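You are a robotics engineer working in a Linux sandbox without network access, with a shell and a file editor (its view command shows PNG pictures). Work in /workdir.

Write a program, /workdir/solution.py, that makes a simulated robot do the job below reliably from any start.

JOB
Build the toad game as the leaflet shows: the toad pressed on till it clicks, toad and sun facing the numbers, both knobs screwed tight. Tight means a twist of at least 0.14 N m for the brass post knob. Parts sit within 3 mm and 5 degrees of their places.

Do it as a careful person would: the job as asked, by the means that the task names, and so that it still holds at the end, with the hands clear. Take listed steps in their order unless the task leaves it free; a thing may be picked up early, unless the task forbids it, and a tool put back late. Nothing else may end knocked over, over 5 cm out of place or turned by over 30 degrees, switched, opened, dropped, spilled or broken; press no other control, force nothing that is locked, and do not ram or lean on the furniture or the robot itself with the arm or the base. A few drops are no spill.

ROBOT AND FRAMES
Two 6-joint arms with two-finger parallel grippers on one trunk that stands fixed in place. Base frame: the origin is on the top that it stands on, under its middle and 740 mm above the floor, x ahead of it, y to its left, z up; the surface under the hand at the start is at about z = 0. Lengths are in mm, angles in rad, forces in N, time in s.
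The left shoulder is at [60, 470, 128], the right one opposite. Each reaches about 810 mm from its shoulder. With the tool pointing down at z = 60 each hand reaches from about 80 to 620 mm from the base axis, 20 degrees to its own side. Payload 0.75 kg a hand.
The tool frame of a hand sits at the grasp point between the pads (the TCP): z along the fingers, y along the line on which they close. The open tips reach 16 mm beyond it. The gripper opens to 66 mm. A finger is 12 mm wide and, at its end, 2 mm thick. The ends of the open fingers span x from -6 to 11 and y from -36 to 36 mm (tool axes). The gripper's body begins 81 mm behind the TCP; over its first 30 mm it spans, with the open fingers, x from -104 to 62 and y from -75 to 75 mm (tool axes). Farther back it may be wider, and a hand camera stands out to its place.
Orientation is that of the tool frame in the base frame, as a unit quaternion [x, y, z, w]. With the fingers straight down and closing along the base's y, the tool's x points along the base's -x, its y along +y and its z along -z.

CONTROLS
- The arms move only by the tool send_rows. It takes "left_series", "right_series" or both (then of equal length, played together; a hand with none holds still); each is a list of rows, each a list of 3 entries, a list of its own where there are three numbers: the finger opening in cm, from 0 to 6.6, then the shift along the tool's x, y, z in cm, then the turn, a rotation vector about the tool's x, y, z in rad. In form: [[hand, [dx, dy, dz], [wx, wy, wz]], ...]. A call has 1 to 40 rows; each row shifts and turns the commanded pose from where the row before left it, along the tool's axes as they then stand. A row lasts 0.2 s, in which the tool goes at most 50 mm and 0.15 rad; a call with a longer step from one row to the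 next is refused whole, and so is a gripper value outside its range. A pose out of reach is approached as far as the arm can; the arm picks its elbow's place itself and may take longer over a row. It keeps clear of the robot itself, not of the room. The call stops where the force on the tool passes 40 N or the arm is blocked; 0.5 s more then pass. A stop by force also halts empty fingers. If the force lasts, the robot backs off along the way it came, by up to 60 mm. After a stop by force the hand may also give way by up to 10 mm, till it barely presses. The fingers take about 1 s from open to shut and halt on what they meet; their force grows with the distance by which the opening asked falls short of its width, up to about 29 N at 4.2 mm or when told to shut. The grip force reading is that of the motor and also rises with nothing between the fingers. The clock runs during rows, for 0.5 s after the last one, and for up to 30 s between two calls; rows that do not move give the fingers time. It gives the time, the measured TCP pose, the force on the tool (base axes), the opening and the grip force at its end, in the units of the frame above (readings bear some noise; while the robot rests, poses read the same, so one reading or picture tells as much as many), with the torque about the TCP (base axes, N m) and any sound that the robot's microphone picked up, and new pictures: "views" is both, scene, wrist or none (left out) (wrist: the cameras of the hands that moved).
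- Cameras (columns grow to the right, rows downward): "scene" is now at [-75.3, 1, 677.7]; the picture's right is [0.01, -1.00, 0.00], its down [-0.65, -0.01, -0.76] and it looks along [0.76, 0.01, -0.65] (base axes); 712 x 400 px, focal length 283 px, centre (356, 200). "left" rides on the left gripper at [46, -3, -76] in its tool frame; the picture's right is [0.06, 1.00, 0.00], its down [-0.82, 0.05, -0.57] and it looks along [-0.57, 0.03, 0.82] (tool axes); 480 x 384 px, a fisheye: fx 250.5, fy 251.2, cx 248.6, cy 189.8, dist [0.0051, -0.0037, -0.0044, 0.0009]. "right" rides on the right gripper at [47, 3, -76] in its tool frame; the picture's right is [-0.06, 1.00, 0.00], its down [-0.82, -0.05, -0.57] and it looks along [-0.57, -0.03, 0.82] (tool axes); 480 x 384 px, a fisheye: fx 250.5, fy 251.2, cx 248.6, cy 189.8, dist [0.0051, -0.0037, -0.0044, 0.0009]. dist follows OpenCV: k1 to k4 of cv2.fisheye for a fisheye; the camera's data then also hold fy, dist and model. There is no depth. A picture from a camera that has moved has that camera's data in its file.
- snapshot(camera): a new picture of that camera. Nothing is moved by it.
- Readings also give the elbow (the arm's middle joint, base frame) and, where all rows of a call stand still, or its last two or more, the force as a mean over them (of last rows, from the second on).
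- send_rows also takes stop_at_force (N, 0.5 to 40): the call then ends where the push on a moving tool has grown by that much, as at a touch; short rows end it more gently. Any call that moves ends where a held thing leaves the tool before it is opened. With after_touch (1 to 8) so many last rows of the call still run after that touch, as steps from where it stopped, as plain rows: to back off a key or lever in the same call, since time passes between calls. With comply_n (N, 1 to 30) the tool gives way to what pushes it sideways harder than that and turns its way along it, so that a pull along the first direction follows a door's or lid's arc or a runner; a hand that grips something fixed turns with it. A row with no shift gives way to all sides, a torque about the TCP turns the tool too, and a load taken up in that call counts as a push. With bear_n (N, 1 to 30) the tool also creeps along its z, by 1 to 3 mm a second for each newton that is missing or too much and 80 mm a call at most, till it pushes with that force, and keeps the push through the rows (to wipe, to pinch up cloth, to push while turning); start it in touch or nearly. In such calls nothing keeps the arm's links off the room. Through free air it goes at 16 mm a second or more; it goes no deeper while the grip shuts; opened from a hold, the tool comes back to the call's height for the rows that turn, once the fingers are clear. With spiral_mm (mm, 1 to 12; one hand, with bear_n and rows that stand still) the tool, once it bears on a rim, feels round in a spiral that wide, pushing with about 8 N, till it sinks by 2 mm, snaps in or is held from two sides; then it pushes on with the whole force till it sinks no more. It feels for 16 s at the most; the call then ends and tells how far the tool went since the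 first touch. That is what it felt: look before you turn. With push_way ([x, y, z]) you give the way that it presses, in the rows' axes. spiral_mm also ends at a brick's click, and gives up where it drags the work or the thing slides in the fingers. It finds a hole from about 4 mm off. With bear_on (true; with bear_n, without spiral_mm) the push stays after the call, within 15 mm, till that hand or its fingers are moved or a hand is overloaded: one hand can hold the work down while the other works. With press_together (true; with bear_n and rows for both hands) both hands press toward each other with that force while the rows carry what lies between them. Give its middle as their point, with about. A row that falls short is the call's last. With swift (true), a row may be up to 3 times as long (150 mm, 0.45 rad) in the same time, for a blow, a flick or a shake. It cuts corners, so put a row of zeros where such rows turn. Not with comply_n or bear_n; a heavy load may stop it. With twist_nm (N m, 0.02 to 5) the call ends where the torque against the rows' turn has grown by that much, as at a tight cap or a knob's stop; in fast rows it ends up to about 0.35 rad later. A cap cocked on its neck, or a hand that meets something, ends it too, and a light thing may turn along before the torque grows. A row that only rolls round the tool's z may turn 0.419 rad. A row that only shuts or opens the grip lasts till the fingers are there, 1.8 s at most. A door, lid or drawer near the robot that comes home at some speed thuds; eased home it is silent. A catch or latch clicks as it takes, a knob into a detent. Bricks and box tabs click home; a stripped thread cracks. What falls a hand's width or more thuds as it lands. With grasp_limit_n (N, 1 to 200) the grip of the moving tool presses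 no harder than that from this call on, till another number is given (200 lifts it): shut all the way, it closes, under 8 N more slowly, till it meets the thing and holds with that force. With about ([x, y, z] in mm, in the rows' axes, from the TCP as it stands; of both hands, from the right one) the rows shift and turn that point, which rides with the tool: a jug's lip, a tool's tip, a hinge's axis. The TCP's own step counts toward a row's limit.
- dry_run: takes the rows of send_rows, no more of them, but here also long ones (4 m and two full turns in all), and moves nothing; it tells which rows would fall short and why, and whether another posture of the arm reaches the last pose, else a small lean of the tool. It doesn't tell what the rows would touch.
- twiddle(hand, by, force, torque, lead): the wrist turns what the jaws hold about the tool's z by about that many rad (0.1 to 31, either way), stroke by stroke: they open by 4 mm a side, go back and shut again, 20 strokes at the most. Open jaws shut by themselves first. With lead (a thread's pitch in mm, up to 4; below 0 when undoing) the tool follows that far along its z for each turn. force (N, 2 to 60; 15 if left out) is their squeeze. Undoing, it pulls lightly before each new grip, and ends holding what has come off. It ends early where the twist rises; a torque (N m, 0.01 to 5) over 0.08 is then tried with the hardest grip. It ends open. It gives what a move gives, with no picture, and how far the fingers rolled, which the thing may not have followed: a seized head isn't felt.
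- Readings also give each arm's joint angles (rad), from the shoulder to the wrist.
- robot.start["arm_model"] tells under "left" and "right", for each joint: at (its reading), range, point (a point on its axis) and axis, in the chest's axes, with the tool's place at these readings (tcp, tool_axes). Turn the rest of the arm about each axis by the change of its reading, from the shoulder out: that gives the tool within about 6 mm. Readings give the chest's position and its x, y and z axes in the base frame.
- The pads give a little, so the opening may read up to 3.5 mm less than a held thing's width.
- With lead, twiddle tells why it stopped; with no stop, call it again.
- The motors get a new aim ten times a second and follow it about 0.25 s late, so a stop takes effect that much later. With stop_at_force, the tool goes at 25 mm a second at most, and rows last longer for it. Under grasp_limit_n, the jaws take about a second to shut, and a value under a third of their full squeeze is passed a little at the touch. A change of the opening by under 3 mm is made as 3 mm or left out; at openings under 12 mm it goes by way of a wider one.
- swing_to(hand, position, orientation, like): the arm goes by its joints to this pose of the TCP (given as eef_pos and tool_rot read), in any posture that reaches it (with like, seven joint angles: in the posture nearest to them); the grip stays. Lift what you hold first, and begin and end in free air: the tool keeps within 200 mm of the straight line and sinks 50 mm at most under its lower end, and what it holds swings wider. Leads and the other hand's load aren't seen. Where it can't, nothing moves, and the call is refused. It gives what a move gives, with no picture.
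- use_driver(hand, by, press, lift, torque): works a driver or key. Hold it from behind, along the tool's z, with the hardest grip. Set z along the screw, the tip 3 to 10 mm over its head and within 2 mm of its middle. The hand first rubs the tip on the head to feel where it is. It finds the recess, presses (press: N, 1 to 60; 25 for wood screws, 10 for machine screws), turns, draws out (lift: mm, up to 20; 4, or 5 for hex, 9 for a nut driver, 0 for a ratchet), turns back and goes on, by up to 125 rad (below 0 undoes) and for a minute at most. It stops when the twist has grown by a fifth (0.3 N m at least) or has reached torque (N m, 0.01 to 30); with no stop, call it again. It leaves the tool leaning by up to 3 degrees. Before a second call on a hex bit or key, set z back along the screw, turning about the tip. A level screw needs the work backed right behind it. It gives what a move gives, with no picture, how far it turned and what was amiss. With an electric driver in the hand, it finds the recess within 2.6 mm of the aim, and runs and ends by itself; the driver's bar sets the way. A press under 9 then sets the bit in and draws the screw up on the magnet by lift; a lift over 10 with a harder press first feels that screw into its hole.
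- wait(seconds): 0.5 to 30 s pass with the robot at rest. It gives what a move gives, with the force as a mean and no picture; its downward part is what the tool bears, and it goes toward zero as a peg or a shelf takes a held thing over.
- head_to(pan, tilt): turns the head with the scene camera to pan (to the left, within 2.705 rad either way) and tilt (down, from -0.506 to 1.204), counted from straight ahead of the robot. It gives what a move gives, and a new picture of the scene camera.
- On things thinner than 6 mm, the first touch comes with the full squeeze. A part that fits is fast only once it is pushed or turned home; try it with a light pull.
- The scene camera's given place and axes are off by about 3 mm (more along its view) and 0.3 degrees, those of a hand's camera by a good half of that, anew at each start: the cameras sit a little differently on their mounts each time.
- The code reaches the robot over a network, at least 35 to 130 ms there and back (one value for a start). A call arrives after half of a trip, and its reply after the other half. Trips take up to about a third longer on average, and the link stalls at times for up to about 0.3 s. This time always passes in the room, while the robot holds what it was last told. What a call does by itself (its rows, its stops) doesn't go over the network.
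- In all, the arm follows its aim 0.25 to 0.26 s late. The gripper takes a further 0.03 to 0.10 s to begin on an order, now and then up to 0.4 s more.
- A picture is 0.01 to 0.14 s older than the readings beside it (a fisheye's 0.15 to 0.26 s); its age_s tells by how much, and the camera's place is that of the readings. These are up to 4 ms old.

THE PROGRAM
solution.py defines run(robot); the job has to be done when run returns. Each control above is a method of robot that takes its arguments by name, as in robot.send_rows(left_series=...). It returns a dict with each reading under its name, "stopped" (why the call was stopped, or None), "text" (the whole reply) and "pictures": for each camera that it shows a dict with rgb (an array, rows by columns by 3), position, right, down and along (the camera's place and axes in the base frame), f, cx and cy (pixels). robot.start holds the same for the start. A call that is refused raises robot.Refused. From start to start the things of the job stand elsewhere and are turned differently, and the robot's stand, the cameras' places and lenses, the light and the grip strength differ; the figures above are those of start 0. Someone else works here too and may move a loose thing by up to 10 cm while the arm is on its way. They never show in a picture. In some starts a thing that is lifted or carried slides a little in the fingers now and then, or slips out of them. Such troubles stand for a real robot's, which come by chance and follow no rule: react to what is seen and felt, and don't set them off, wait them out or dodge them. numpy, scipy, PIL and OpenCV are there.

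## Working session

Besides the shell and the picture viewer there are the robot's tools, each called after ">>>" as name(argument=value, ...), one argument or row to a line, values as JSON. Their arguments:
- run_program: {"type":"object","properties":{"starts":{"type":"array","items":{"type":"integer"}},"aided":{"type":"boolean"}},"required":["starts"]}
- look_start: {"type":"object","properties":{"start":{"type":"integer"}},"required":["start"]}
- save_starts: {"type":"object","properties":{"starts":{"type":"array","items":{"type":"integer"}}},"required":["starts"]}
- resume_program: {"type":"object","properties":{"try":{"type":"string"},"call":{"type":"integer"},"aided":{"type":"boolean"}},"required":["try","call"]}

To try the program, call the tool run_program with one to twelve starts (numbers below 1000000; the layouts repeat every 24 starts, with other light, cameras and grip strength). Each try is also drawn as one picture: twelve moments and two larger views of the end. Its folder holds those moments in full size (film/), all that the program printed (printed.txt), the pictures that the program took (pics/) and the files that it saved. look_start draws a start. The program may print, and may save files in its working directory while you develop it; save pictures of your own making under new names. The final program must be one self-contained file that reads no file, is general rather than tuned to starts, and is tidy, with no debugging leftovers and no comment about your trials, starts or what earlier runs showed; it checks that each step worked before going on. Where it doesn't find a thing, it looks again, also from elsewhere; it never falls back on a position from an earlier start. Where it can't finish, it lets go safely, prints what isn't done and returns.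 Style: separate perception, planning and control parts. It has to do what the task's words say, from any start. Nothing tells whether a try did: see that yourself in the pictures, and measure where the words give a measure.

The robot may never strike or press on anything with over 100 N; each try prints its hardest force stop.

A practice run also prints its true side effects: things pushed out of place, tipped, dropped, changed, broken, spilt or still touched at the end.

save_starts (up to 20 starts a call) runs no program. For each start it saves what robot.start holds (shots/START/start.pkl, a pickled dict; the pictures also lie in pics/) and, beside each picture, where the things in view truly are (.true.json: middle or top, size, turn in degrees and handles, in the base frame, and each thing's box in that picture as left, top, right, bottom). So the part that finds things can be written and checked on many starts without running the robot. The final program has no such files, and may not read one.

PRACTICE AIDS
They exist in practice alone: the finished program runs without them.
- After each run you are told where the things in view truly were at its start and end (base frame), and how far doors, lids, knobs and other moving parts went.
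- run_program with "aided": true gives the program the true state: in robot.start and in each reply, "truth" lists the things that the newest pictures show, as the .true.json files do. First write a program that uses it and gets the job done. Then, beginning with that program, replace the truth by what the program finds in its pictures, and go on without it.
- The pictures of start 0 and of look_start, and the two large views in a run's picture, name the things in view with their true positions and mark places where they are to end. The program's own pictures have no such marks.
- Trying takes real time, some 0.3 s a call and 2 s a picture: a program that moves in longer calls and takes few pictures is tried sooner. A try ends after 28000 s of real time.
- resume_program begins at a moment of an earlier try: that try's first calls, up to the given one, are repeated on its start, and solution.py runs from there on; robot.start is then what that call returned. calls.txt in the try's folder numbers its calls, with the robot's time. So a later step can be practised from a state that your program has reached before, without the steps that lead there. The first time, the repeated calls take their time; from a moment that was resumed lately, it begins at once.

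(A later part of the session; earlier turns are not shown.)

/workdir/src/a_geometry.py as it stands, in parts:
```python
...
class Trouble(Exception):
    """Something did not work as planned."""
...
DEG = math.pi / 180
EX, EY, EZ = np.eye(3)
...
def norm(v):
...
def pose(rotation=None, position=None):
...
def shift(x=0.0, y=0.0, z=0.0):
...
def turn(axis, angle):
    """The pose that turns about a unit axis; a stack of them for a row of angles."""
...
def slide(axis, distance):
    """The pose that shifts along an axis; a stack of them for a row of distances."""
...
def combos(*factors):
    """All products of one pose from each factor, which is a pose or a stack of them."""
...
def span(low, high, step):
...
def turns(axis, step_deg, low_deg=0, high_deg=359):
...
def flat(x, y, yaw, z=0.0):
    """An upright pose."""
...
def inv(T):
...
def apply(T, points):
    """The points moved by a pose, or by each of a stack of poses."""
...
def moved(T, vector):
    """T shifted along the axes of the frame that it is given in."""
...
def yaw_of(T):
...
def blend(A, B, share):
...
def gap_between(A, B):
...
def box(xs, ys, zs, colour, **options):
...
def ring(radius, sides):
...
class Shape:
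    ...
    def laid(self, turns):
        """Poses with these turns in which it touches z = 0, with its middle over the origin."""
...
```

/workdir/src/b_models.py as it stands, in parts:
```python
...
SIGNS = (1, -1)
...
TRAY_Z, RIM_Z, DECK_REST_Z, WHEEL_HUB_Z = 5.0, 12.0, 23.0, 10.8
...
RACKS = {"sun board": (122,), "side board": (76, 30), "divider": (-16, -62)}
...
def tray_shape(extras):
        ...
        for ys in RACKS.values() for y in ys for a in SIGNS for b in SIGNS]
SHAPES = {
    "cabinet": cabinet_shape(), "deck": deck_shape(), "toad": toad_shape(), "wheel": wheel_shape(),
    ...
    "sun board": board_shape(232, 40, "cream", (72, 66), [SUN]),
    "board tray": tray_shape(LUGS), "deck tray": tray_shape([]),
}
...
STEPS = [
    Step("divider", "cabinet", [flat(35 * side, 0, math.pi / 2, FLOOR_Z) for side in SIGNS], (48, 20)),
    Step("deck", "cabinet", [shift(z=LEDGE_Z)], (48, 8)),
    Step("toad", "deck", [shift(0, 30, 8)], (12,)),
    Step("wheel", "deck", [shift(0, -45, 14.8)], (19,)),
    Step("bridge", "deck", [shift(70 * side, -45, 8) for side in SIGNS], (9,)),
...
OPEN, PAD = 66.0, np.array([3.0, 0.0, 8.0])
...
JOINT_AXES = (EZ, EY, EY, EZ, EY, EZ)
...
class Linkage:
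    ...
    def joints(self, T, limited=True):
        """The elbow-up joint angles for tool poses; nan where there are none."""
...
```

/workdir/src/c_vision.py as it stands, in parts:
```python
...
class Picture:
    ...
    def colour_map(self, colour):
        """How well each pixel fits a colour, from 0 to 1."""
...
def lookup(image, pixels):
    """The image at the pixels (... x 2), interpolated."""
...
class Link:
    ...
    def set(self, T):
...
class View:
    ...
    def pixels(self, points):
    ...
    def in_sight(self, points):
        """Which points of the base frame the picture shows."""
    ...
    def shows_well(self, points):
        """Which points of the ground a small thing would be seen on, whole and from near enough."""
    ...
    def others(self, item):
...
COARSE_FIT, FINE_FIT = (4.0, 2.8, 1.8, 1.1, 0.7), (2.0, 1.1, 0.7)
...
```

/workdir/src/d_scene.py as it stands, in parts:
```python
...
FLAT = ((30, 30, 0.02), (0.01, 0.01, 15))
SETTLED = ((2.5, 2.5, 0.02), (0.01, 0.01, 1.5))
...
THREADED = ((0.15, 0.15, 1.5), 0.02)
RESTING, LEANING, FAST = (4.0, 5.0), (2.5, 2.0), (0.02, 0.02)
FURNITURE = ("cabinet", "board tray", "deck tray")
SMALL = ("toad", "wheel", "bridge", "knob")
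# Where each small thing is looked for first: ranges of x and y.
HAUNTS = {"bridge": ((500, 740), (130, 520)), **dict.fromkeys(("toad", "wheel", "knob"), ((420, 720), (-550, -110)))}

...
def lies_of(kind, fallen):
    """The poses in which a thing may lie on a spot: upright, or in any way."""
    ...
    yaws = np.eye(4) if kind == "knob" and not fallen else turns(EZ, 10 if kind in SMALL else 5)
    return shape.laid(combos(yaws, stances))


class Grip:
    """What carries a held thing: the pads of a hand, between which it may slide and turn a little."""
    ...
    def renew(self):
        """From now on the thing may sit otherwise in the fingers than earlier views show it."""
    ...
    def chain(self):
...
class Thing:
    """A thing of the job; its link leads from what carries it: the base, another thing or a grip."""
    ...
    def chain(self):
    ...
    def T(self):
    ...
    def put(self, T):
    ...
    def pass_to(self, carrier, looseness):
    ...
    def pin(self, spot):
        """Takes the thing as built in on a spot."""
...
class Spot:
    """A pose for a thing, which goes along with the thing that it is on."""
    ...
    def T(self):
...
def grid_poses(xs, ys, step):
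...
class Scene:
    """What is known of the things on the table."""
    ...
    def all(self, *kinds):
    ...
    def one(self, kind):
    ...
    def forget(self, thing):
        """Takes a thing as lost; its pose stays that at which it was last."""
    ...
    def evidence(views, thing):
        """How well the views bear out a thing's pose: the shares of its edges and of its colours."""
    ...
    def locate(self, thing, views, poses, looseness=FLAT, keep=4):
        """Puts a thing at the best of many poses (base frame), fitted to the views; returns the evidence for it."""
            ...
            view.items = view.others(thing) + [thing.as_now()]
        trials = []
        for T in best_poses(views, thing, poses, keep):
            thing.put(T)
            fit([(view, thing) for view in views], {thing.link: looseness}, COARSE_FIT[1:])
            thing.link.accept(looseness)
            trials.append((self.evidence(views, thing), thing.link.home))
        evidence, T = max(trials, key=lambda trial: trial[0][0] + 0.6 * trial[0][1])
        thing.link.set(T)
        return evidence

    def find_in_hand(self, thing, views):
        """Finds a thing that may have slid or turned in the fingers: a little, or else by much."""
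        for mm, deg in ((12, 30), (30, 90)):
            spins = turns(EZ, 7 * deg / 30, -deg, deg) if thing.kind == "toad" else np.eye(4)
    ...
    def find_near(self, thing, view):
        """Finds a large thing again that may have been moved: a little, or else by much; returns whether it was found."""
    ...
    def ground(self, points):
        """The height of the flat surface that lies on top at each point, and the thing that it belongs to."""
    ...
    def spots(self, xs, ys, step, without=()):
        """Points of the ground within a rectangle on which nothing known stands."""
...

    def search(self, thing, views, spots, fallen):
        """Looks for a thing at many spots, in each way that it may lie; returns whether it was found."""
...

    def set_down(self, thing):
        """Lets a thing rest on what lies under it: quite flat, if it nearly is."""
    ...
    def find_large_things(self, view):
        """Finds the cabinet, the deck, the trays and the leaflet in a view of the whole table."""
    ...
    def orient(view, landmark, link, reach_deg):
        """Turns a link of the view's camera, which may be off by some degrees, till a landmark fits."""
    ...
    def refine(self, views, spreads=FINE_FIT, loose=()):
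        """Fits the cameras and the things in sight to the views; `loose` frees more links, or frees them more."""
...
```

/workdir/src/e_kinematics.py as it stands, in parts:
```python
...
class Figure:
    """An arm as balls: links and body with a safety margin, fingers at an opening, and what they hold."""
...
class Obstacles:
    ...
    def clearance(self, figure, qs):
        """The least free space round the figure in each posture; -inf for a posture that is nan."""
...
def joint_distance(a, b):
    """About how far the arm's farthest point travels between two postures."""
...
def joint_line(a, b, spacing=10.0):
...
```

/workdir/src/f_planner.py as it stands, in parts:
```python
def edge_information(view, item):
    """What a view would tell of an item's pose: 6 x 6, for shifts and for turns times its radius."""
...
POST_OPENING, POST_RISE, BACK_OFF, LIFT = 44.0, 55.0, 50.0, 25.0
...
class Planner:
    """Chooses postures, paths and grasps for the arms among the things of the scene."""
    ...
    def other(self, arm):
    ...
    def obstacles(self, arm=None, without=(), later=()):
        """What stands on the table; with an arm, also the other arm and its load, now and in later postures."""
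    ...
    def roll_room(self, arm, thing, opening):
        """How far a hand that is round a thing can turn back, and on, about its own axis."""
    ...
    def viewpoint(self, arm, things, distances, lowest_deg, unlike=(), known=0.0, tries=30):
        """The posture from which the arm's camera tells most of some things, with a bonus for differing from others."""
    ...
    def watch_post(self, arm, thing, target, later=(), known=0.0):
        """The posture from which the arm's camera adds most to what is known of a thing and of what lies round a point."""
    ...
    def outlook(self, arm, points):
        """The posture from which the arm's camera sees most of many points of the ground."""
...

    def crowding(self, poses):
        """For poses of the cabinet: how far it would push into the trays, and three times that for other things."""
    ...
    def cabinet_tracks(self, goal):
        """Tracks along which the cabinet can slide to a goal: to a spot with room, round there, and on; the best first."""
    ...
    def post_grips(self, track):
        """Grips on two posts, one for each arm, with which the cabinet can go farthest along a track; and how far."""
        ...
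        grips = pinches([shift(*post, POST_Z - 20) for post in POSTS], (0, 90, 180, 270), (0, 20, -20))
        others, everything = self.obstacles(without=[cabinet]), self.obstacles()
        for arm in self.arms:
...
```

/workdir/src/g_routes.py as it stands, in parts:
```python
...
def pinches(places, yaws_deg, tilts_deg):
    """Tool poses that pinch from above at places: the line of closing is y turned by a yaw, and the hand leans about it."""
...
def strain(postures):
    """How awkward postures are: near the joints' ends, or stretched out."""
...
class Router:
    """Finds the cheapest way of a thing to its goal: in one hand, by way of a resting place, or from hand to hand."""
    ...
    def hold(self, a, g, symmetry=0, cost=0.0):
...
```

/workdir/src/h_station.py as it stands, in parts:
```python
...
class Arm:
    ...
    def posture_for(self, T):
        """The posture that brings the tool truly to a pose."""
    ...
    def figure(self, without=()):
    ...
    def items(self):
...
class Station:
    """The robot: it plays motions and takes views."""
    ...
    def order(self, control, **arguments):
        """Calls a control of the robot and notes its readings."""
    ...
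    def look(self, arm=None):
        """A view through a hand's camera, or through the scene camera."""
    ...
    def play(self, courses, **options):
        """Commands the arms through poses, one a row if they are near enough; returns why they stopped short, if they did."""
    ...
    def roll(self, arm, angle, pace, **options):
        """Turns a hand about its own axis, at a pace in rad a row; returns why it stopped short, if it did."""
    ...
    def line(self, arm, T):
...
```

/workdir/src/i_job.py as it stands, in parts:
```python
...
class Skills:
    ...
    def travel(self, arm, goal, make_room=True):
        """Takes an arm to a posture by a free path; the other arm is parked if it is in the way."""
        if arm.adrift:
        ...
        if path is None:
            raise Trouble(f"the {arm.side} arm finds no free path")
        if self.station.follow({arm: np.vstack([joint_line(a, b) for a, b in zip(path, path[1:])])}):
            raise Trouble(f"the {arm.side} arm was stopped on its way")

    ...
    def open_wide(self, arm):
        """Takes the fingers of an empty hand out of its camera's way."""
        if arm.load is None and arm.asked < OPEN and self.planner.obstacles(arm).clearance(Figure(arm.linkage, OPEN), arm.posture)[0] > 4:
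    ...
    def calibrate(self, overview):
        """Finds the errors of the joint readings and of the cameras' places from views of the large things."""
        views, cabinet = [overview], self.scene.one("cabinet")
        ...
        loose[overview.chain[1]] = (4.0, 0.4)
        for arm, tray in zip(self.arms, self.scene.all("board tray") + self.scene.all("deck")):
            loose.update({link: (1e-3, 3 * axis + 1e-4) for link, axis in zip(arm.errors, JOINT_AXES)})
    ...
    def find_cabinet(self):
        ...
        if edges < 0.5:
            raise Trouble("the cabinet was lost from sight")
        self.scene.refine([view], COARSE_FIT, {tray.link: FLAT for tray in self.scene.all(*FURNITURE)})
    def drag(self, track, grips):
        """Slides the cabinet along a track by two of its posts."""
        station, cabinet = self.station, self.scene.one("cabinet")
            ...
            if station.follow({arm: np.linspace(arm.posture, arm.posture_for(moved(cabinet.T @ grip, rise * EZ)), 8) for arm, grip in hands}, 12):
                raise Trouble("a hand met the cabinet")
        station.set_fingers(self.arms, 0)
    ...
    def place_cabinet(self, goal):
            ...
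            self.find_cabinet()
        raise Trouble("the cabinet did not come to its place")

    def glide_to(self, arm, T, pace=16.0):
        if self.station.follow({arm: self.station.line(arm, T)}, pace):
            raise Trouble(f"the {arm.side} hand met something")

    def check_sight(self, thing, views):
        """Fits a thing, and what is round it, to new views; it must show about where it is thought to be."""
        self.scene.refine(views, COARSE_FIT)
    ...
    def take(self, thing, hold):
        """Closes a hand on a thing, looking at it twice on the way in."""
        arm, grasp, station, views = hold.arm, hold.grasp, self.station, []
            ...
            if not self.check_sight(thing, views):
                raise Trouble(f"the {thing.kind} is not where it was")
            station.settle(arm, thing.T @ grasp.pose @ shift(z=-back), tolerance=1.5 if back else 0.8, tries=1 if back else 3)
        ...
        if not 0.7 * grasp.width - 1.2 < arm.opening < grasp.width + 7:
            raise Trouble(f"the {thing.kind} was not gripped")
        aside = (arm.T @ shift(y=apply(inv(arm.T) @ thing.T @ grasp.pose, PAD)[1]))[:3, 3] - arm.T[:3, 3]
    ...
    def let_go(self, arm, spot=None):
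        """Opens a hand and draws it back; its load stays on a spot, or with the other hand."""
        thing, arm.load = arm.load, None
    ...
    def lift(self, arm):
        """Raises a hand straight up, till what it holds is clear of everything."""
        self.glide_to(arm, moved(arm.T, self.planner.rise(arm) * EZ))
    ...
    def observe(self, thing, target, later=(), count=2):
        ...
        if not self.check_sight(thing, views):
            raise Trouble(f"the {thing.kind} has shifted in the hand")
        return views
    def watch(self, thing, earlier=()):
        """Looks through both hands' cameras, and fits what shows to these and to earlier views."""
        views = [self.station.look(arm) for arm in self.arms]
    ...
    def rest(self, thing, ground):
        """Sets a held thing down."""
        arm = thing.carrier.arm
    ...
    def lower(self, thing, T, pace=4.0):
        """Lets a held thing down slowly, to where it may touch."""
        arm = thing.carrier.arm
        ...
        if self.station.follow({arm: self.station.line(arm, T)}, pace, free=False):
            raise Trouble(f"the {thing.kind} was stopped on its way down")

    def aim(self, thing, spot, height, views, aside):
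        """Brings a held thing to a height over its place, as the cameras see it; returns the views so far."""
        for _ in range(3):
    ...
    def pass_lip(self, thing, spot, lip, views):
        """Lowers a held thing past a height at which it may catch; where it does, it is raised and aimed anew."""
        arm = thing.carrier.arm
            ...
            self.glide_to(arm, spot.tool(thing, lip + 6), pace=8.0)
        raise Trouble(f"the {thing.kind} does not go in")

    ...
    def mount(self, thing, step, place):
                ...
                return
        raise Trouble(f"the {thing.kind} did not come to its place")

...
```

View /workdir/start0/pics/000_scene.png

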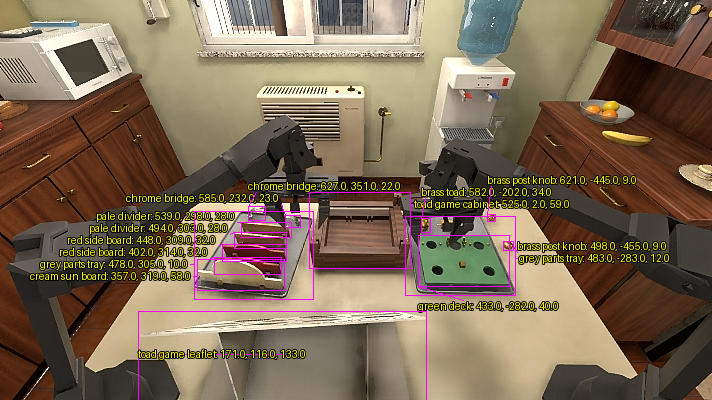

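```bash
cd /workdir; cp -r src /tmp/src_bak2; rm src/i_job.py
cat > src/i_skills.py <<'EOF'
# =============================================================================
# CONTROL: skills, which join planning, motion and looking
# =============================================================================
class Skills:
    """The moves that all skills build on."""

    def __init__(self, station, planner):
        self.station, self.planner, self.scene, self.arms = station, planner, station.scene, station.arms

    def travel(self, arm, goal, make_room=True):
        """Takes an arm to a posture by a free path; the other arm is parked if it is in the way."""
        if arm.adrift:
            self.station.recentre(arm)
        path = self.planner.path(arm, goal)
        if path is None and make_room:
            self.park(self.planner.other(arm))
            path = self.planner.path(arm, goal)
        if path is None:
            raise Trouble(f"the {arm.side} arm finds no free path")
        if self.station.follow({arm: np.vstack([joint_line(a, b) for a, b in zip(path, path[1:])])}):
            raise Trouble(f"the {arm.side} arm was stopped on its way")

    def park(self, arm):
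        rest = arm.linkage.joints(shift(300, arm.linkage.shoulder[1], 240) @ turn(EY, math.pi))
        if joint_distance(rest, arm.posture) > 30:
            self.travel(arm, rest, make_room=False)

    def glide_to(self, arm, T, pace=16.0):
        if self.station.follow({arm: self.station.line(arm, T)}, pace):
            raise Trouble(f"the {arm.side} hand met something")

    def open_wide(self, arm):
        """Takes the fingers of an empty hand out of its camera's way."""
        if arm.load is None and arm.asked < OPEN and self.planner.obstacles(arm).clearance(Figure(arm.linkage, OPEN), arm.posture)[0] > 4:
            self.station.set_fingers([arm], OPEN)

    def let_go(self, arm, spot=None):
        """Opens a hand and draws it back; its load stays on a spot, or with the other hand."""
        thing, arm.load = arm.load, None
        if spot is not None:
            thing.pass_to(spot.base, LEANING)
        self.station.relax(arm)
        self.station.set_fingers([arm], min(max(arm.asked, arm.opening + 14 * (arm.asked == 0)), OPEN))
        self.glide_to(arm, arm.T @ shift(z=-BACK_OFF))

    def withdraw(self, arm):
        """Takes a hand out from among the things, after something has gone wrong."""
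        if arm.load is not None:
            self.station.relax(arm)
            if self.planner.obstacles().clearance(arm.figure(), arm.posture)[0] < 8:
                self.glide_to(arm, moved(arm.T, self.planner.rise(arm) * EZ), pace=8.0)
        elif arm.asked == 0 or self.planner.obstacles(arm).clearance(arm.figure(), arm.posture)[0] < 12:
            self.let_go(arm)


class Scout(Skills):
    """Finds the things."""
    HEAD_TILT = 0.93

    def survey(self):
        """Finds the large things, learns the robot's own errors from them, and looks for the small ones; returns all parts."""
        views = self.calibrate(self.overview())
        parts = self.scene.all("deck", *RACKS)
        for kinds in (("toad", "wheel", "knob", "knob"), ("bridge", "bridge")):
            area, things = HAUNTS[kinds[0]], [Thing(kind) for kind in kinds]
            near = [view for view in views if view.shows_well(self.scene.spots(*area, 20)).mean() > 0.2]
            for thing in self.seek(things, area, near):
                thing.put(shift(*np.mean(area, axis=1)))
            parts += things
        return parts

    def overview(self):
        """Finds the large things in a view of the scene camera; if that fails, with the arms aside and the head turned otherwise."""
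        for pan, tilt in ((0.0, 0.0), (0.0, -0.08), (0.12, 0.05), (-0.12, 0.05)):
            self.station.order("head_to", pan=pan, tilt=self.HEAD_TILT + tilt)
            view = self.station.look()
            missing = self.scene.find_large_things(view)
            if missing is None:
                return view
            for arm in self.arms:
                self.travel(arm, arm.linkage.joints(shift(250, arm.linkage.shoulder[1], 340) @ turn(EY, math.pi)))
        raise Trouble(f"the {missing} was not found")

    def calibrate(self, overview):
        """Finds the errors of the joint readings and of the cameras' places from views of the large things."""
        views, cabinet = [overview], self.scene.one("cabinet")
        loose = {thing.link: FLAT for thing in self.scene.all(*FURNITURE)}
        loose[overview.chain[1]] = (4.0, 0.4)
        for arm, tray in zip(self.arms, self.scene.all("board tray") + self.scene.all("deck")):
            loose.update({link: (1e-3, 3 * axis + 1e-4) for link, axis in zip(arm.errors, JOINT_AXES)})
            loose[arm.mount] = (1.8, 0.2)
            visited = []
            for landmark in (cabinet, cabinet, cabinet, tray, tray):
                visited.append(self.planner.viewpoint(arm, [landmark], (250, 300), 48, unlike=visited, tries=12))
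                self.travel(arm, visited[-1])
                view = self.station.look(arm)
                view.free = {arm.drift: (arm.DRIFT_MM, arm.DRIFT_DEG)}
                arm.drift.set(np.eye(4))
                if self.scene.orient(view, landmark, arm.drift, 9 if len(visited) < 4 else 5) > 0.6:
                    views.append(view)
                    if landmark is cabinet:
                        self.scene.locate(cabinet, views[1:], combos(cabinet.T, turns(EZ, 180)), SETTLED, keep=2)
                    self.scene.refine(views, COARSE_FIT[2:], loose)
            if sum(arm.mount in view.chain for view in views) < 3:
                raise Trouble(f"the {arm.side} hand's camera does not show the things as expected")
        self.station.head.set(overview.chain[1].T)
        return views

    def seek(self, things, area, views=(), fallen=False, looks=4):
        """Looks over an area, from more and more places, till some things are found; returns those that are not."""
        views, missing, unseen = list(views), list(things), self.scene.spots(*area, 20)
        for _ in range(looks):
            for view in views:
                unseen = unseen[~view.shows_well(unseen)]
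            unseen = unseen if len(unseen) > 5 else self.scene.spots(*area, 20)
            arm = self.arms[int(unseen[:, 1].mean() < 0)]
            posture = self.planner.outlook(arm, unseen)
            if posture is None or not missing:
                break
            self.open_wide(arm)
            self.travel(arm, posture)
            views.append(self.station.look(arm))
            self.scene.refine(views[-1:], COARSE_FIT)
            missing = [thing for thing in missing if not self.scene.search(thing, views, self.scene.spots(*area, 5), fallen)]
        return missing

    def find_again(self, thing):
        """Looks for a lost thing round the place where it was last, and then all over the table."""
        near = np.clip(thing.middle[:2, None] + (-130, 130), TABLE[:, :1], TABLE[:, 1:])
        tiles = itertools.product(*(zip(cuts, cuts[1:]) for cuts in (np.linspace(*TABLE[0], 3), np.linspace(*TABLE[1], 5))))
        areas = [near, *sorted(tiles, key=lambda tile: norm(np.mean(tile, axis=1) - thing.middle[:2]))]
        for k, area in enumerate(areas):
            if not self.seek([thing], area, [] if thing.kind in SMALL else [self.station.look()], True, 2 if k else 4):
                return
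        raise Trouble(f"the {thing.kind} was not found")

    def check_table(self):
        """Makes sure that the large things stand where they are thought to, and finds those again that do not."""
        def doubtful(view):
            self.scene.refine([view], COARSE_FIT)
            return [thing for thing in self.scene.all(*FURNITURE, "leaflet") if self.scene.evidence([view], thing)[0] < 0.5]

        if doubtful(self.station.look()):
            for arm in self.arms:
                self.park(arm)
            view = self.station.look()
            for thing in doubtful(view):
                if not self.scene.find_near(thing, view) and thing.kind == "cabinet":
                    raise Trouble("the cabinet was lost from sight")


class Hauler(Skills):
    """Slides the cabinet over the table."""

    def drag(self, track, grips):
        """Slides the cabinet along a track by two of its posts."""
        station, cabinet = self.station, self.scene.one("cabinet")
        hands = list(zip(self.arms, grips))
        station.set_fingers(self.arms, POST_OPENING)
        for arm, grip in hands:
            self.travel(arm, arm.posture_for(moved(cabinet.T @ grip, POST_RISE * EZ)))
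        views = [station.look(arm) for arm in self.arms]
        self.scene.refine(views, COARSE_FIT)
        if self.scene.evidence(views, cabinet)[0] < 0.55:
            return
        for rise in (POST_RISE / 2 + 8, 0):
            if station.follow({arm: np.linspace(arm.posture, arm.posture_for(moved(cabinet.T @ grip, rise * EZ)), 8) for arm, grip in hands}, 12):
                raise Trouble("a hand met the cabinet")
        station.set_fingers(self.arms, 0)
        if all(17 < arm.opening < 30 for arm in self.arms):
            holds = [inv(track[0]) @ arm.linkage.tool(arm.posture) for arm in self.arms]
            station.follow({arm: arm.linkage.joints(track @ hold, limited=False) for arm, hold in zip(self.arms, holds)}, 16, free=False)
            ends = [arm.linkage.tool(arm.posture) @ inv(hold) for arm, hold in zip(self.arms, holds)]
            middle = blend(*ends, 0.5)
            cabinet.put(flat(*middle[:2, 3], yaw_of(middle)))
        station.set_fingers(self.arms, POST_OPENING)
        station.follow({arm: np.linspace(arm.posture, arm.posture_for(moved(arm.T, POST_RISE * EZ)), 8) for arm in self.arms}, 16)

    def place_cabinet(self, goal):
        """Slides the cabinet to a pose, in as many pulls as that takes."""
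        cabinet = self.scene.one("cabinet")
        for _ in range(7):
            distance, angle = gap_between(cabinet.T, goal)
            if distance < 9 and angle < 4 * DEG:
                return
            self.drag(*self.planner.next_pull(goal))
            view = self.station.look()
            if not self.scene.find_near(cabinet, view):
                raise Trouble("the cabinet was lost from sight")
            self.scene.refine([view], COARSE_FIT, {thing.link: FLAT for thing in self.scene.all(*FURNITURE)})
        raise Trouble("the cabinet did not come to its place")


class Fitter(Skills):
    """Takes the parts and builds them in."""

    def check_sight(self, thing, views):
        """Fits a thing, and what is round it, to new views; it must show about where it is thought to be."""
        self.scene.refine(views, COARSE_FIT)
        if thing.held and self.scene.evidence(views, thing)[0] < 0.75:
            self.scene.find_in_hand(thing, views)
            self.scene.refine(views)
        edges, colours = self.scene.evidence(views, thing)
        return edges > 0.5 and edges + 0.5 * colours > 0.72

    def miss(self, thing, what):
        """The trouble with a thing that was not there to be taken; one that lies about counts as lost."""
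        if not thing.held:
            self.scene.forget(thing)
        return Trouble(f"the {thing.kind} {what}")

    def take(self, thing, hold):
        """Closes a hand on a thing, looking at it twice on the way in."""
        arm, grasp, station, views = hold.arm, hold.grasp, self.station, []
        station.set_fingers([arm], grasp.gape)
        self.travel(arm, arm.posture_for(thing.T @ grasp.pose @ shift(z=-BACK_OFF)))
        for back in (22, 0):
            views.append(station.look(arm))
            if not self.check_sight(thing, views) or not self.scene.evidence(views[-1:], thing)[0] > 0.4:
                raise self.miss(thing, "is not where it was")
            station.settle(arm, thing.T @ grasp.pose @ shift(z=-back), tolerance=1.5 if back else 0.8, tries=1 if back else 3)
        station.set_fingers([arm], 0)
        if not 0.7 * grasp.width - 1.2 < arm.opening < grasp.width + 7:
            station.set_fingers([arm], max(grasp.gape, min(arm.opening + 8, OPEN)))
            self.let_go(arm)
            raise self.miss(thing, "was not gripped")
        aside = (arm.T @ shift(y=apply(inv(arm.T) @ thing.T @ grasp.pose, PAD)[1]))[:3, 3] - arm.T[:3, 3]
        thing.put(moved(thing.T, -aside))
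        thing.pass_to(Grip(arm), FAST)
        arm.load = thing

    def lift(self, arm):
        """Raises a hand straight up, till what it holds is clear of everything."""
        self.glide_to(arm, moved(arm.T, self.planner.rise(arm) * EZ))
        self.check_sight(arm.load, [self.station.look(arm)])

    def lower(self, thing, T, pace=4.0):
        """Lets a held thing down slowly, to where it may touch."""
        arm = thing.carrier.arm
        thing.carrier.renew()
        if self.station.follow({arm: self.station.line(arm, T)}, pace, free=False):
            raise Trouble(f"the {thing.kind} was stopped on its way down")

    def rest(self, thing, ground):
        """Sets a held thing down."""
        arm = thing.carrier.arm
        self.travel(arm, arm.posture_for(ground.tool(thing, LIFT)))
        self.check_sight(thing, [self.station.look(arm)])
        self.station.settle(arm, ground.tool(thing, 8), tolerance=1.5, tries=2)
        self.lower(thing, ground.tool(thing, -2.5))
        self.let_go(arm, ground)
        thing.put(flat(*thing.T[:2, 3], yaw_of(thing.T), ground.T[2, 3]))
        self.scene.set_down(thing)

    def hand_over(self, thing, T, taker):
        giver = thing.carrier.arm
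        self.travel(giver, giver.posture_for(T @ inv(thing.in_hand)))
        self.take(thing, taker)
        self.let_go(giver)

    def observe(self, thing, spot, height, count=2):
        """Views of a held thing over its place: through its own hand's camera, and through the other's from so many sides."""
        arm = thing.carrier.arm
        watcher, views = self.planner.other(arm), [self.station.look(arm)]
        self.check_sight(thing, views)
        self.open_wide(watcher)
        for _ in range(count):
            known = sum(edge_information(view, thing) for view in views)
            posture = self.planner.watch_post(watcher, thing, apply(spot.T, height * EZ), [arm.posture_for(spot.tool(thing, 0))], known)
            if posture is not None:
                self.travel(watcher, posture, make_room=False)
                views.append(self.station.look(watcher))
                self.scene.refine(views, COARSE_FIT)
        if not self.check_sight(thing, views):
            raise Trouble(f"the {thing.kind} has shifted in the hand")
        if self.scene.evidence(views, spot.base)[0] < 0.45:
            raise Trouble(f"the {spot.base.kind} is not where it was")
        return views

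    def watch(self, thing, earlier=()):
        """Looks through both hands' cameras, and fits what shows to these and to earlier views."""
        views = [self.station.look(arm) for arm in self.arms]
        self.scene.refine([*earlier, *views], COARSE_FIT[1:])
        if thing.held and self.scene.evidence(views, thing)[0] < 0.55:
            thing.carrier.renew()
            self.check_sight(thing, [self.scene.renewed(view, thing) for view in views])
        return views

    def aim(self, thing, spot, height, views, aside):
        """Brings a held thing to a height over its place, as the cameras see it; returns the views so far."""
        for _ in range(3):
            self.station.settle(thing.carrier.arm, spot.tool(thing, height, aside), tolerance=0.6, tries=3)
            views = views + self.watch(thing, views)
            if np.abs(spot.misses(thing)[:, :2] - aside[:2]).max() < 0.9:
                break
        return views

    def pass_lip(self, thing, spot, lip, views):
        """Lowers a held thing past a height at which it may catch; where it does, it is raised and aimed anew."""
        arm = thing.carrier.arm
        for aside in np.vstack([np.zeros((2, 3)), np.c_[ring(0.9, 6), np.zeros(6)][[0, 3, 1, 4, 2, 5]]]):
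            views = self.aim(thing, spot, lip + 3, views, aside)
            self.lower(thing, spot.tool(thing, lip - 7, aside))
            views = self.watch(thing)
            if spot.misses(thing)[:, 2].max() < lip - 3.5:
                return views
            self.glide_to(arm, spot.tool(thing, lip + 6), pace=8.0)
        raise Trouble(f"the {thing.kind} does not go in")

    def insert(self, thing, spot, lips):
        """Brings a held thing into its place, past the heights at which it may catch."""
        arm = thing.carrier.arm
        self.travel(arm, arm.posture_for(spot.tool(thing, lips[0] + 15)))
        views = self.observe(thing, spot, lips[0] + 5)
        for lip in lips:
            views = self.pass_lip(thing, spot, lip, views)
        self.lower(thing, spot.tool(thing, 3.0 if thing.kind == "knob" else -2.5), pace=6.0)

    def check_seat(self, thing, spot):
        """Looks whether a part that was let go sits in its place; it is then taken as built in."""
        views = self.watch(thing)
        self.scene.locate(thing, views, np.array([thing.T, spot.T]), LEANING, keep=2)
        if not self.check_sight(thing, views):
            raise self.miss(thing, "is not where it was let go")
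        misses = np.abs(spot.misses(thing))
        if misses[:, 2].max() > 3 or misses[:, :2].max() > 3.5:
            raise Trouble(f"the {thing.kind} does not sit in its place")
        thing.pin(Spot(spot.base, thing.T) if thing.kind == "wheel" else spot)

    def bring(self, thing, step, place):
        """Brings a part into its place, by whatever legs that takes, and still holds it; returns the spot."""
        base, last_way = self.scene.one(step.base), None
        for _ in range(12):
            route = Router(self.planner, thing, base.T @ place, step.lips[0]).route(last_way)
            spot = Spot(base if route.way == "fit" else self.scene.ground(route.target[None, :3, 3])[1][0], route.target)
            if not thing.held:
                self.take(thing, route.hold)
                self.lift(route.hold.arm)
                continue
            if route.way == "fit":
                self.insert(thing, spot, step.lips)
                return spot
            if route.way == "rest":
                self.rest(thing, spot)
            else:
                self.hand_over(thing, route.target, route.taker)
            last_way = route.way
        raise Trouble(f"the {thing.kind} did not come to its place")


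class Fastener(Skills):
    """Presses the toad on and screws the knobs down."""
    KNOB_GAPE, KNOB_GRIP_Z, THREAD_Z, TIGHT_NM = 38.0, 20.5, 6.0, 0.21

    def clicked(self):
        return any(word in self.station.sounds for word in ("snap", "click"))

    def press_toad(self, toad):
        """Presses on the toad's back with the fingertips till it clicks."""
        station = self.station
        arm, tool = self.planner.press_post(toad)
        station.set_fingers([arm], 24)
        self.travel(arm, arm.posture_for(toad.T @ shift(z=30) @ tool))
        self.scene.refine([station.look(arm)], COARSE_FIT)
        station.settle(arm, toad.T @ tool, tolerance=1.0)
        station.bear(arm, 30)
        for depth in (26, 34, 42):
            if not self.clicked():
                station.relax(arm)
                station.follow({arm: station.line(arm, moved(arm.T, -depth * EZ))}, 3.0, free=False)
        station.relax(arm)
        self.glide_to(arm, moved(arm.T, 35 * EZ))
        if not self.clicked():
            raise Trouble("the toad did not click")

    def start_knob(self, knob, spot):
        """Gives a knob, which is held on its stud, a first turn about the stud, and opens the hand."""
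        arm = knob.carrier.arm
        angles = np.linspace(0, min(self.planner.roll_room(arm, knob, self.KNOB_GAPE)[1], 1.6), 12)
        tools = spot.T @ turn(EZ, -angles) @ inv(spot.T) @ arm.commanded
        self.station.play({arm: tools[1:]}, twist_nm=0.12)
        arm.load = None
        knob.pass_to(spot.base, THREADED)
        knob.put(spot.T @ shift(z=self.THREAD_Z))
        self.station.relax(arm)
        self.station.set_fingers([arm], self.KNOB_GAPE)

    def tighten(self, arm):
        """Turns on in small steps; returns whether the twist rose to that of a tight knob, and stayed there."""
        self.station.relax(arm)
        readings = 0
        for _ in range(10):
            self.station.roll(arm, 0.03, 0.03)
            readings = readings + 1 if arm.twist > self.TIGHT_NM else 0
            if readings == 2:
                return True
        return False

    def stroke(self, arm, knob, spot, gently):
        """Turns the open hand back, grips a knob anew and turns it on; returns whether it became tight."""
        station = self.station
        station.roll(arm, -self.planner.roll_room(arm, knob, self.KNOB_GAPE)[0], 0.41)
        views = [station.look(arm)]
        self.scene.refine(views, COARSE_FIT)
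        if self.scene.evidence(views, knob)[0] < 0.4:
            self.scene.forget(knob)
            raise Trouble("the knob is not on its stud")
        height, down = spot.misses(knob)[0, 2], turn(EY, math.pi)
        station.settle(arm, knob.T @ flat(0, 0, yaw_of(inv(knob.T) @ arm.T @ down), self.KNOB_GRIP_Z) @ down, tolerance=1.2, tries=2)
        station.set_fingers([arm], 0)
        if not 20 < arm.opening < 30:
            raise Trouble("the knob was not gripped")
        station.relax(arm)
        if height > self.THREAD_Z - 0.5:
            station.play({arm: [arm.commanded @ shift(z=3)]})
        room = self.planner.roll_room(arm, knob, self.KNOB_GAPE)[1] - 0.3
        stopped = station.roll(arm, *((0.4, 0.04) if gently else (room, 0.3 if height > 3 else 0.15)), twist_nm=0.12)
        tight = bool(stopped) and self.tighten(arm)
        station.relax(arm)
        station.set_fingers([arm], self.KNOB_GAPE)
        return tight and height < 2.8

    def screw(self, knob, spot):
        """Screws a knob that stands on its stud down, till it has proved tight in two grips running."""
        arm = self.arms[int(spot.T[1, 3] < self.scene.one("cabinet").T[1, 3])]
        self.park(self.planner.other(arm))
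        if norm(apply(inv(knob.T), arm.T[:3, 3]) - self.KNOB_GRIP_Z * EZ) > 15:
            tools = combos(knob.T, shift(z=self.KNOB_GRIP_Z + BACK_OFF), turns(EZ, 30), turn(EY, math.pi))
            tool = tools[np.nanargmin(np.abs(arm.linkage.joints(tools)[:, 5]))]
            self.station.set_fingers([arm], self.KNOB_GAPE)
            self.travel(arm, arm.posture_for(tool))
            self.scene.refine([self.station.look(arm)], COARSE_FIT)
            self.glide_to(arm, tool @ shift(z=BACK_OFF - 6))
        tight = False
        for _ in range(14):
            was_tight, tight = tight, self.stroke(arm, knob, spot, gently=tight)
            if was_tight and tight:
                knob.pin(spot)
                return self.let_go(arm)
        raise Trouble("the knob did not become tight")
EOF
cat > src/j_job.py <<'EOF'
# =============================================================================
# THE JOB
# =============================================================================
class Job:
    """The leaflet's steps in their order, each tried again when something goes wrong."""
    ATTEMPTS = 8

    def __init__(self, station, planner):
        self.scene, self.station, self.planner = station.scene, station, planner
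        self.scout, self.hauler, self.fitter, self.fastener = (skills(station, planner) for skills in (Scout, Hauler, Fitter, Fastener))
        self.parts, self.site, self.unfastened = [], None, None
        self.open_places = {step.kind: list(step.places) for step in STEPS}

    def persist(self, action, *arguments):
        """Tries an action till it works; after each trouble the hands are taken clear first."""
        for attempt in range(self.ATTEMPTS):
            try:
                for arm in sorted(self.station.arms, key=lambda arm: arm.load is not None) if attempt else ():
                    self.fitter.withdraw(arm)
                return action(*arguments)
            except Trouble as trouble:
                print(f"Trouble: {trouble}.")
        raise Trouble("there were too many troubles with one step")

    def survey(self):
        self.parts = self.scout.survey()
        self.site = self.planner.work_site()

    def set_cabinet(self):
        self.scout.check_table()
        self.hauler.place_cabinet(self.site)

    def choose(self, step):
        """The part and the place of a step that are easiest to bring together now."""
        loose = [part for part in self.parts if part.kind == step.kind and not part.link.pinned]
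        for part in loose:
            if part not in self.scene.things:
                self.scout.find_again(part)
        base, places = self.scene.one(step.base), self.open_places[step.kind]
        pairs = list(itertools.product([part for part in loose if part.held] or loose, places))
        if len(pairs) == 1:
            return pairs[0]
        return min(pairs, key=lambda pair: Router(self.planner, pair[0], base.T @ pair[1], step.lips[0]).cost())

    def put_in(self, step):
        """Puts one more part of a step into its place and lets go of it."""
        distance, angle = gap_between(self.scene.one("cabinet").T, self.site)
        if (distance > 25 or angle > 10 * DEG) and not any(arm.load for arm in self.station.arms):
            self.hauler.place_cabinet(self.site)
        part, place = self.choose(step)
        self.station.sounds = ""
        spot = self.fitter.bring(part, step, place)
        if step.kind == "knob":
            self.fastener.start_knob(part, spot)
        else:
            self.fitter.let_go(part.carrier.arm, spot)
            self.fitter.check_seat(part, spot, 3.0 + TOAD_RISE * (step.kind == "toad"))
        self.unfastened = part, spot, place

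    def build_in(self, step):
        """Builds in one more part of a step; a part that is in its place already only has to be made fast."""
        self.scout.check_table()
        if self.unfastened is None or self.unfastened[0] not in self.scene.things:
            self.unfastened = None
            self.put_in(step)
        part, spot, place = self.unfastened
        if step.kind == "toad":
            self.fastener.press_toad(part)
        elif step.kind == "knob":
            self.fastener.screw(part, spot)
        self.open_places[step.kind] = [other for other in self.open_places[step.kind] if other is not place]
        self.unfastened = None

    def build(self):
        self.persist(self.survey)
        self.persist(self.set_cabinet)
        for step in STEPS:
            while self.open_places[step.kind]:
                self.persist(self.build_in, step)

    def clear_hands(self):
        """Sets down what is held, and takes both arms aside."""
        for arm in self.station.arms:
            self.fitter.withdraw(arm)
            if arm.load is not None:
                self.fitter.rest(arm.load, self.planner.free_spot(arm.load))
        for arm in self.station.arms:
            self.fitter.park(arm)


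def run(robot):
    station = Station(robot, Scene())
    job = Job(station, Planner(station.scene, station.arms))
    for action in (job.build, functools.partial(job.persist, job.clear_hands)):
        try:
            action()
        except Trouble as trouble:
            print(f"Stopped: {trouble}.")
    undone = [f"{len(places)} x {kind}" for kind, places in job.open_places.items() if places]
    print("Not done: " + ", ".join(undone) + "." if undone else "The toad game is built.")
EOF
grep -n "toad" runs/022_start0/log.txt runs/023_start0/log.txt | tail -30; grep -n "watch\|lowered\|REPLY" runs/023_start0/log.txt | head -30
```

```text
runs/022_start0/log.txt:1:[269 402 0] ROUTE toad right fit 4.6 pad[ 0  0 12] lean30 w45 (404.2 15.1 66.5 | -0.2 0.1 90.8) None
runs/022_start0/log.txt:2:[273 409 7] sight toad True [0.77 0.91] (580.3 -200.5 5.0 | 0.0 -0.0 91.2)
runs/022_start0/log.txt:3:[276 412 11] sight toad True [0.75 0.9 ] (579.8 -201.0 5.0 | 0.0 -0.0 90.6)
runs/022_start0/log.txt:5:[282 419 20] sight toad True [0.75 0.86] (578.5 -201.0 29.2 | 1.0 -0.7 91.2)
runs/022_start0/log.txt:6:[285 424 29] sight toad True [0.77 0.87] (400.9 13.7 94.0 | -0.2 -0.0 91.6)
runs/022_start0/log.txt:8:[291 434 49] sight toad True [0.66 0.85] (402.2 14.2 94.3 | -1.0 0.6 89.9)
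1:[327 469 92] watch x 0.2..0.4 y 0.9..1.2 z -0.7..3.7 | x -0.6..0.5 y 0.2..1.2 z 0.4..2.2 [0.69 0.83]
2:[334 478 104] REPLY send_rows None | ["right joints allow a turn about the tool's z of: [1.571, -4.363]", 'heard: snap']
3:[339 481 111] watch x -0.3..0.3 y 0.9..1.6 z -0.3..2.8 | x -0.2..0.2 y -0.3..0.1 z -0.2..0.3 [0.69 0.86]
16:[369 519 167] watch x -0.5..-0.4 y 0.4..0.6 z 17.1..17.6 | x -0.4..-0.4 y -0.8..-0.8 z 16.6..17.3 [0.5  0.87]
17:[370 522 170] lowered (-0.06 1.10 -0.21 | -0.24 0.17 0.03) [ 8.5  7.7 -1.1]
18:[374 524 174] watch x -0.2..-0.2 y 1.1..1.2 z 12.0..12.3 | x -0.1..0.0 y 0.6..0.8 z 12.7..12.9 [0.73 0.92]
19:[375 526 178] lowered (-1.44 0.62 -2.86 | 0.05 -0.43 0.28) [-7.2 -6.8  7.1]
20:[381 530 185] watch x -0.7..-0.6 y 0.5..0.7 z 0.4..0.9 | x -0.8..-0.6 y -0.9..-0.3 z -0.0..0.6 [0.8  0.93]
```

```bash
cd /workdir; cat > /tmp/e1.py <<'EOF'
exec(open('/workdir/tools/ed.py').read())
sub('b_models.py','''"deck tray": tray_shape([]),''','''"deck tray": tray_shape(BARS),''')
sub('b_models.py','''SHAPES = {''','''BARS = [box((30 * side, 40 * side), (-25, 125), (TRAY_Z, DECK_REST_Z), "pale") for side in SIGNS]
SHAPES = {''')
sub('d_scene.py','''# Where each small thing is looked for first: ranges of x and y.
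''','''# Ranges of x and y: the table, and where each small thing is looked for first.
TABLE = np.array([(120.0, 760.0), (-600.0, 600.0)])
''')
sub('d_scene.py','''    return shape.laid(combos(yaws, stances))
''','''    return combos(slide(EZ, (0, DECK_REST_Z - TRAY_Z) if kind == "deck" else 0), shape.laid(combos(yaws, stances)))
''')
between('d_scene.py','    def search(self','    def set_down','''    def perches(self, thing):
        """Poses off the ground in which a lost thing may be: about where it was last, or in or on its places."""
        step, centre = next(step for step in STEPS if step.kind == thing.kind), thing.shape.centre
        seeds = np.vstack([thing.T[None], combos(self.one(step.base).T, step.places, slide(EZ, span(0, step.lips[0], 4)))])
        return combos(grid_poses((-12, 12), (-12, 12), 6), seeds, shift(*centre), turns(EX, 8, -24, 24), turns(EY, 6, -18, 18),
                      turns(EZ, 6, -12, 12), shift(*-centre))

    def search(self, thing, views, spots, fallen):
        """Looks for a thing at many spots, in each way that it may lie; if it is found, it joins the scene."""
        colour = collections.Counter(thing.shape.skin_colour).most_common(1)[0][0]
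        middles, hints, last = spots + min(thing.shape.centre[2], 12) * EZ, np.zeros(len(spots)), thing.T
        for view in views:
            near = cv2.dilate(view.picture.colour_map(colour), np.ones((25, 25) if thing.kind == "bridge" else (7, 7), np.uint8))
            hints += lookup(near, view.pixels(middles)) * view.in_sight(middles)
        lies = lies_of(thing.kind, fallen)
        spots = spots[np.argsort(-hints)[:min(np.sum(hints > 0.4), 600000 // len(lies))]]
        for poses in (combos(slide(EZ, 0) + spots @ (pose(position=EX) - np.eye(4)), lies), ):
            pass

''')
between('d_scene.py','''        for poses in (combos(slide(EZ, 0)''','    def set_down','''        trials = []
        for poses in [combos([pose(position=spot) for spot in spots], lies)][:len(spots)] + ([self.perches(thing)] if fallen else []):
            edges, colours = self.locate(thing, views, poses, RESTING, keep=10)
            trials += [(edges + 0.6 * colours, thing.T)] if edges > 0.62 and colours > 0.45 else []
        thing.put(max(trials, key=lambda trial: trial[0])[1] if trials else last)
        if trials:
            self.set_down(thing)
            self.things.append(thing)
        for view in views:
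            view.items = view.others(thing) + ([thing] if trials else [])
        return bool(trials)

''')
sub('i_skills.py','''            missing = self.scene.find_large_things(view)
            if missing is None:
                return view
            for arm in self.arms:
                self.travel(arm, arm.linkage.joints(shift(250, arm.linkage.shoulder[1], 340) @ turn(EY, math.pi)))
        raise Trouble(f"the {missing} was not found")
''','''            try:
                self.scene.find_large_things(view)
                return view
            except Trouble as trouble:
                print(f"Trouble: {trouble}.")
            for arm in self.arms:
                self.travel(arm, arm.linkage.joints(shift(250, arm.linkage.shoulder[1], 340) @ turn(EY, math.pi)))
        raise Trouble("the large things were not found")
''')
between('i_skills.py','    def watch(self','    def aim','''    def watch(self, thing, earlier=()):
        """Looks through both hands' cameras, and fits what shows to these and to earlier views; returns the views that hold."""
        views = [self.station.look(arm) for arm in self.arms]
        self.scene.refine([*earlier, *views], COARSE_FIT[1:])
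        if not thing.held or self.scene.evidence(views, thing)[0] > 0.48:
            return [*earlier, *views]
        if not self.check_sight(thing, views):
            raise Trouble(f"the {thing.kind} has shifted in the hand")
        return views

''')
sub('i_skills.py','views = views + self.watch(thing, views)','views = self.watch(thing, views)')
sub('j_job.py','self.fitter.check_seat(part, spot, 3.0 + TOAD_RISE * (step.kind == "toad"))','self.fitter.check_seat(part, spot)')
sub('j_job.py','self.planner.free_spot(arm.load)','self.planner.free_spot(arm)')
sub('f_planner.py','''    def crowding(self, poses):''','''    def press_post(self, toad):
        """The arm, and the tool's pose on the toad, with which the fingertips best press on its back."""
        tools = pinches(shift(z=44), (90, 270), (-30, -20, 20, 30)) @ shift(z=-7)
        tools, obstacles, options = tools[tools[:, 1, 2] < 0], self.obstacles(without=[toad]), []
        for arm in self.arms:
            postures = arm.linkage.joints(np.array([toad.T @ shift(z=height) @ tools for height in (0, 35)]))
            usable = np.isfinite(postures).all(axis=(0, 2)) & (obstacles.clearance(Figure(arm.linkage, 24), postures[0]) > 4)
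            costs = strain(postures).max(0) + joint_distance(postures[0], arm.posture) / 200
            options += [(cost, arm, tool) for cost, tool in zip(costs[usable], tools[usable])]
        if not options:
            raise Trouble("no hand gets at the toad's back")
        return min(options, key=lambda option: option[0])[1:]

    def free_spot(self, arm):
        """The nearest spot of the bare table on which an arm can set its load down."""
        poses = combos(grid_poses(*TABLE, 25), arm.load.shape.laid(pose(arm.load.T[:3, :3])[None]))
        postures = arm.linkage.joints(moved(poses, LIFT * EZ) @ inv(arm.load.in_hand))
        merits = np.minimum(self.obstacles(arm).clearance(arm.figure(), postures), 12) - joint_distance(postures, arm.posture) / 1000
        return Spot(None, poses[np.argmax(np.nan_to_num(merits, nan=-np.inf))])

    def work_site(self):
        """Where the arms reach all of the cabinet: between the trays, its back to the robot, as near as there is room."""
        y = np.mean([tray.T[1, 3] for tray in self.scene.all("board tray", "deck tray")])
        poses = np.array([flat(x, y, math.pi / 2) for x in span(430, 470, 5)])
        return poses[np.argmax(np.r_[self.crowding(poses[:-1]) <= 12, True])]

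    def crowding(self, poses):''')
sub('f_planner.py','''others, everything = self.obstacles(without=[cabinet]), self.obstacles()''','''others, everything = self.obstacles(without=[thing for thing in self.scene.things if cabinet.link in thing.chain]), self.obstacles()''')
open('/workdir/src/f_planner.py','a').write('''
    def next_pull(self, goal):
        """The stretch of a track to the goal that the cabinet can go in one pull, and the grips for it."""
        options = [(track, *self.post_grips(track)) for track in self.cabinet_tracks(goal)]
        track, count, grips = min(options, key=lambda option: len(option[0]) - option[1] + 1000 * (option[1] < 2))
        if count < 2:
            raise Trouble("no two posts of the cabinet are within reach")
        return track[:count], grips
''')
open('/workdir/src/g_routes.py','a').write('''
    def cost(self):
        try:
            return self.route().cost
        except Trouble:
            return math.inf
''')
EOF
python3 /tmp/e1.py; sed -n '/def search/,/def set_down/p' src/d_scene.py; grep -n "def __getstate\|def resume" tools/hook.py
```

```text
    def search(self, thing, views, spots, fallen):
        """Looks for a thing at many spots, in each way that it may lie; if it is found, it joins the scene."""
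        colour = collections.Counter(thing.shape.skin_colour).most_common(1)[0][0]
        middles, hints, last = spots + min(thing.shape.centre[2], 12) * EZ, np.zeros(len(spots)), thing.T
        for view in views:
            near = cv2.dilate(view.picture.colour_map(colour), np.ones((25, 25) if thing.kind == "bridge" else (7, 7), np.uint8))
            hints += lookup(near, view.pixels(middles)) * view.in_sight(middles)
        lies = lies_of(thing.kind, fallen)
        spots = spots[np.argsort(-hints)[:min(np.sum(hints > 0.4), 600000 // len(lies))]]
        trials = []
        for poses in [combos([pose(position=spot) for spot in spots], lies)][:len(spots)] + ([self.perches(thing)] if fallen else []):
            edges, colours = self.locate(thing, views, poses, RESTING, keep=10)
            trials += [(edges + 0.6 * colours, thing.T)] if edges > 0.62 and colours > 0.45 else []
        thing.put(max(trials, key=lambda trial: trial[0])[1] if trials else last)
        if trials:
            self.set_down(thing)
            self.things.append(thing)
        for view in views:
            view.items = view.others(thing) + ([thing] if trials else [])
        return bool(trials)

    def set_down(self, thing):
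78:def resume(robot,path):
```

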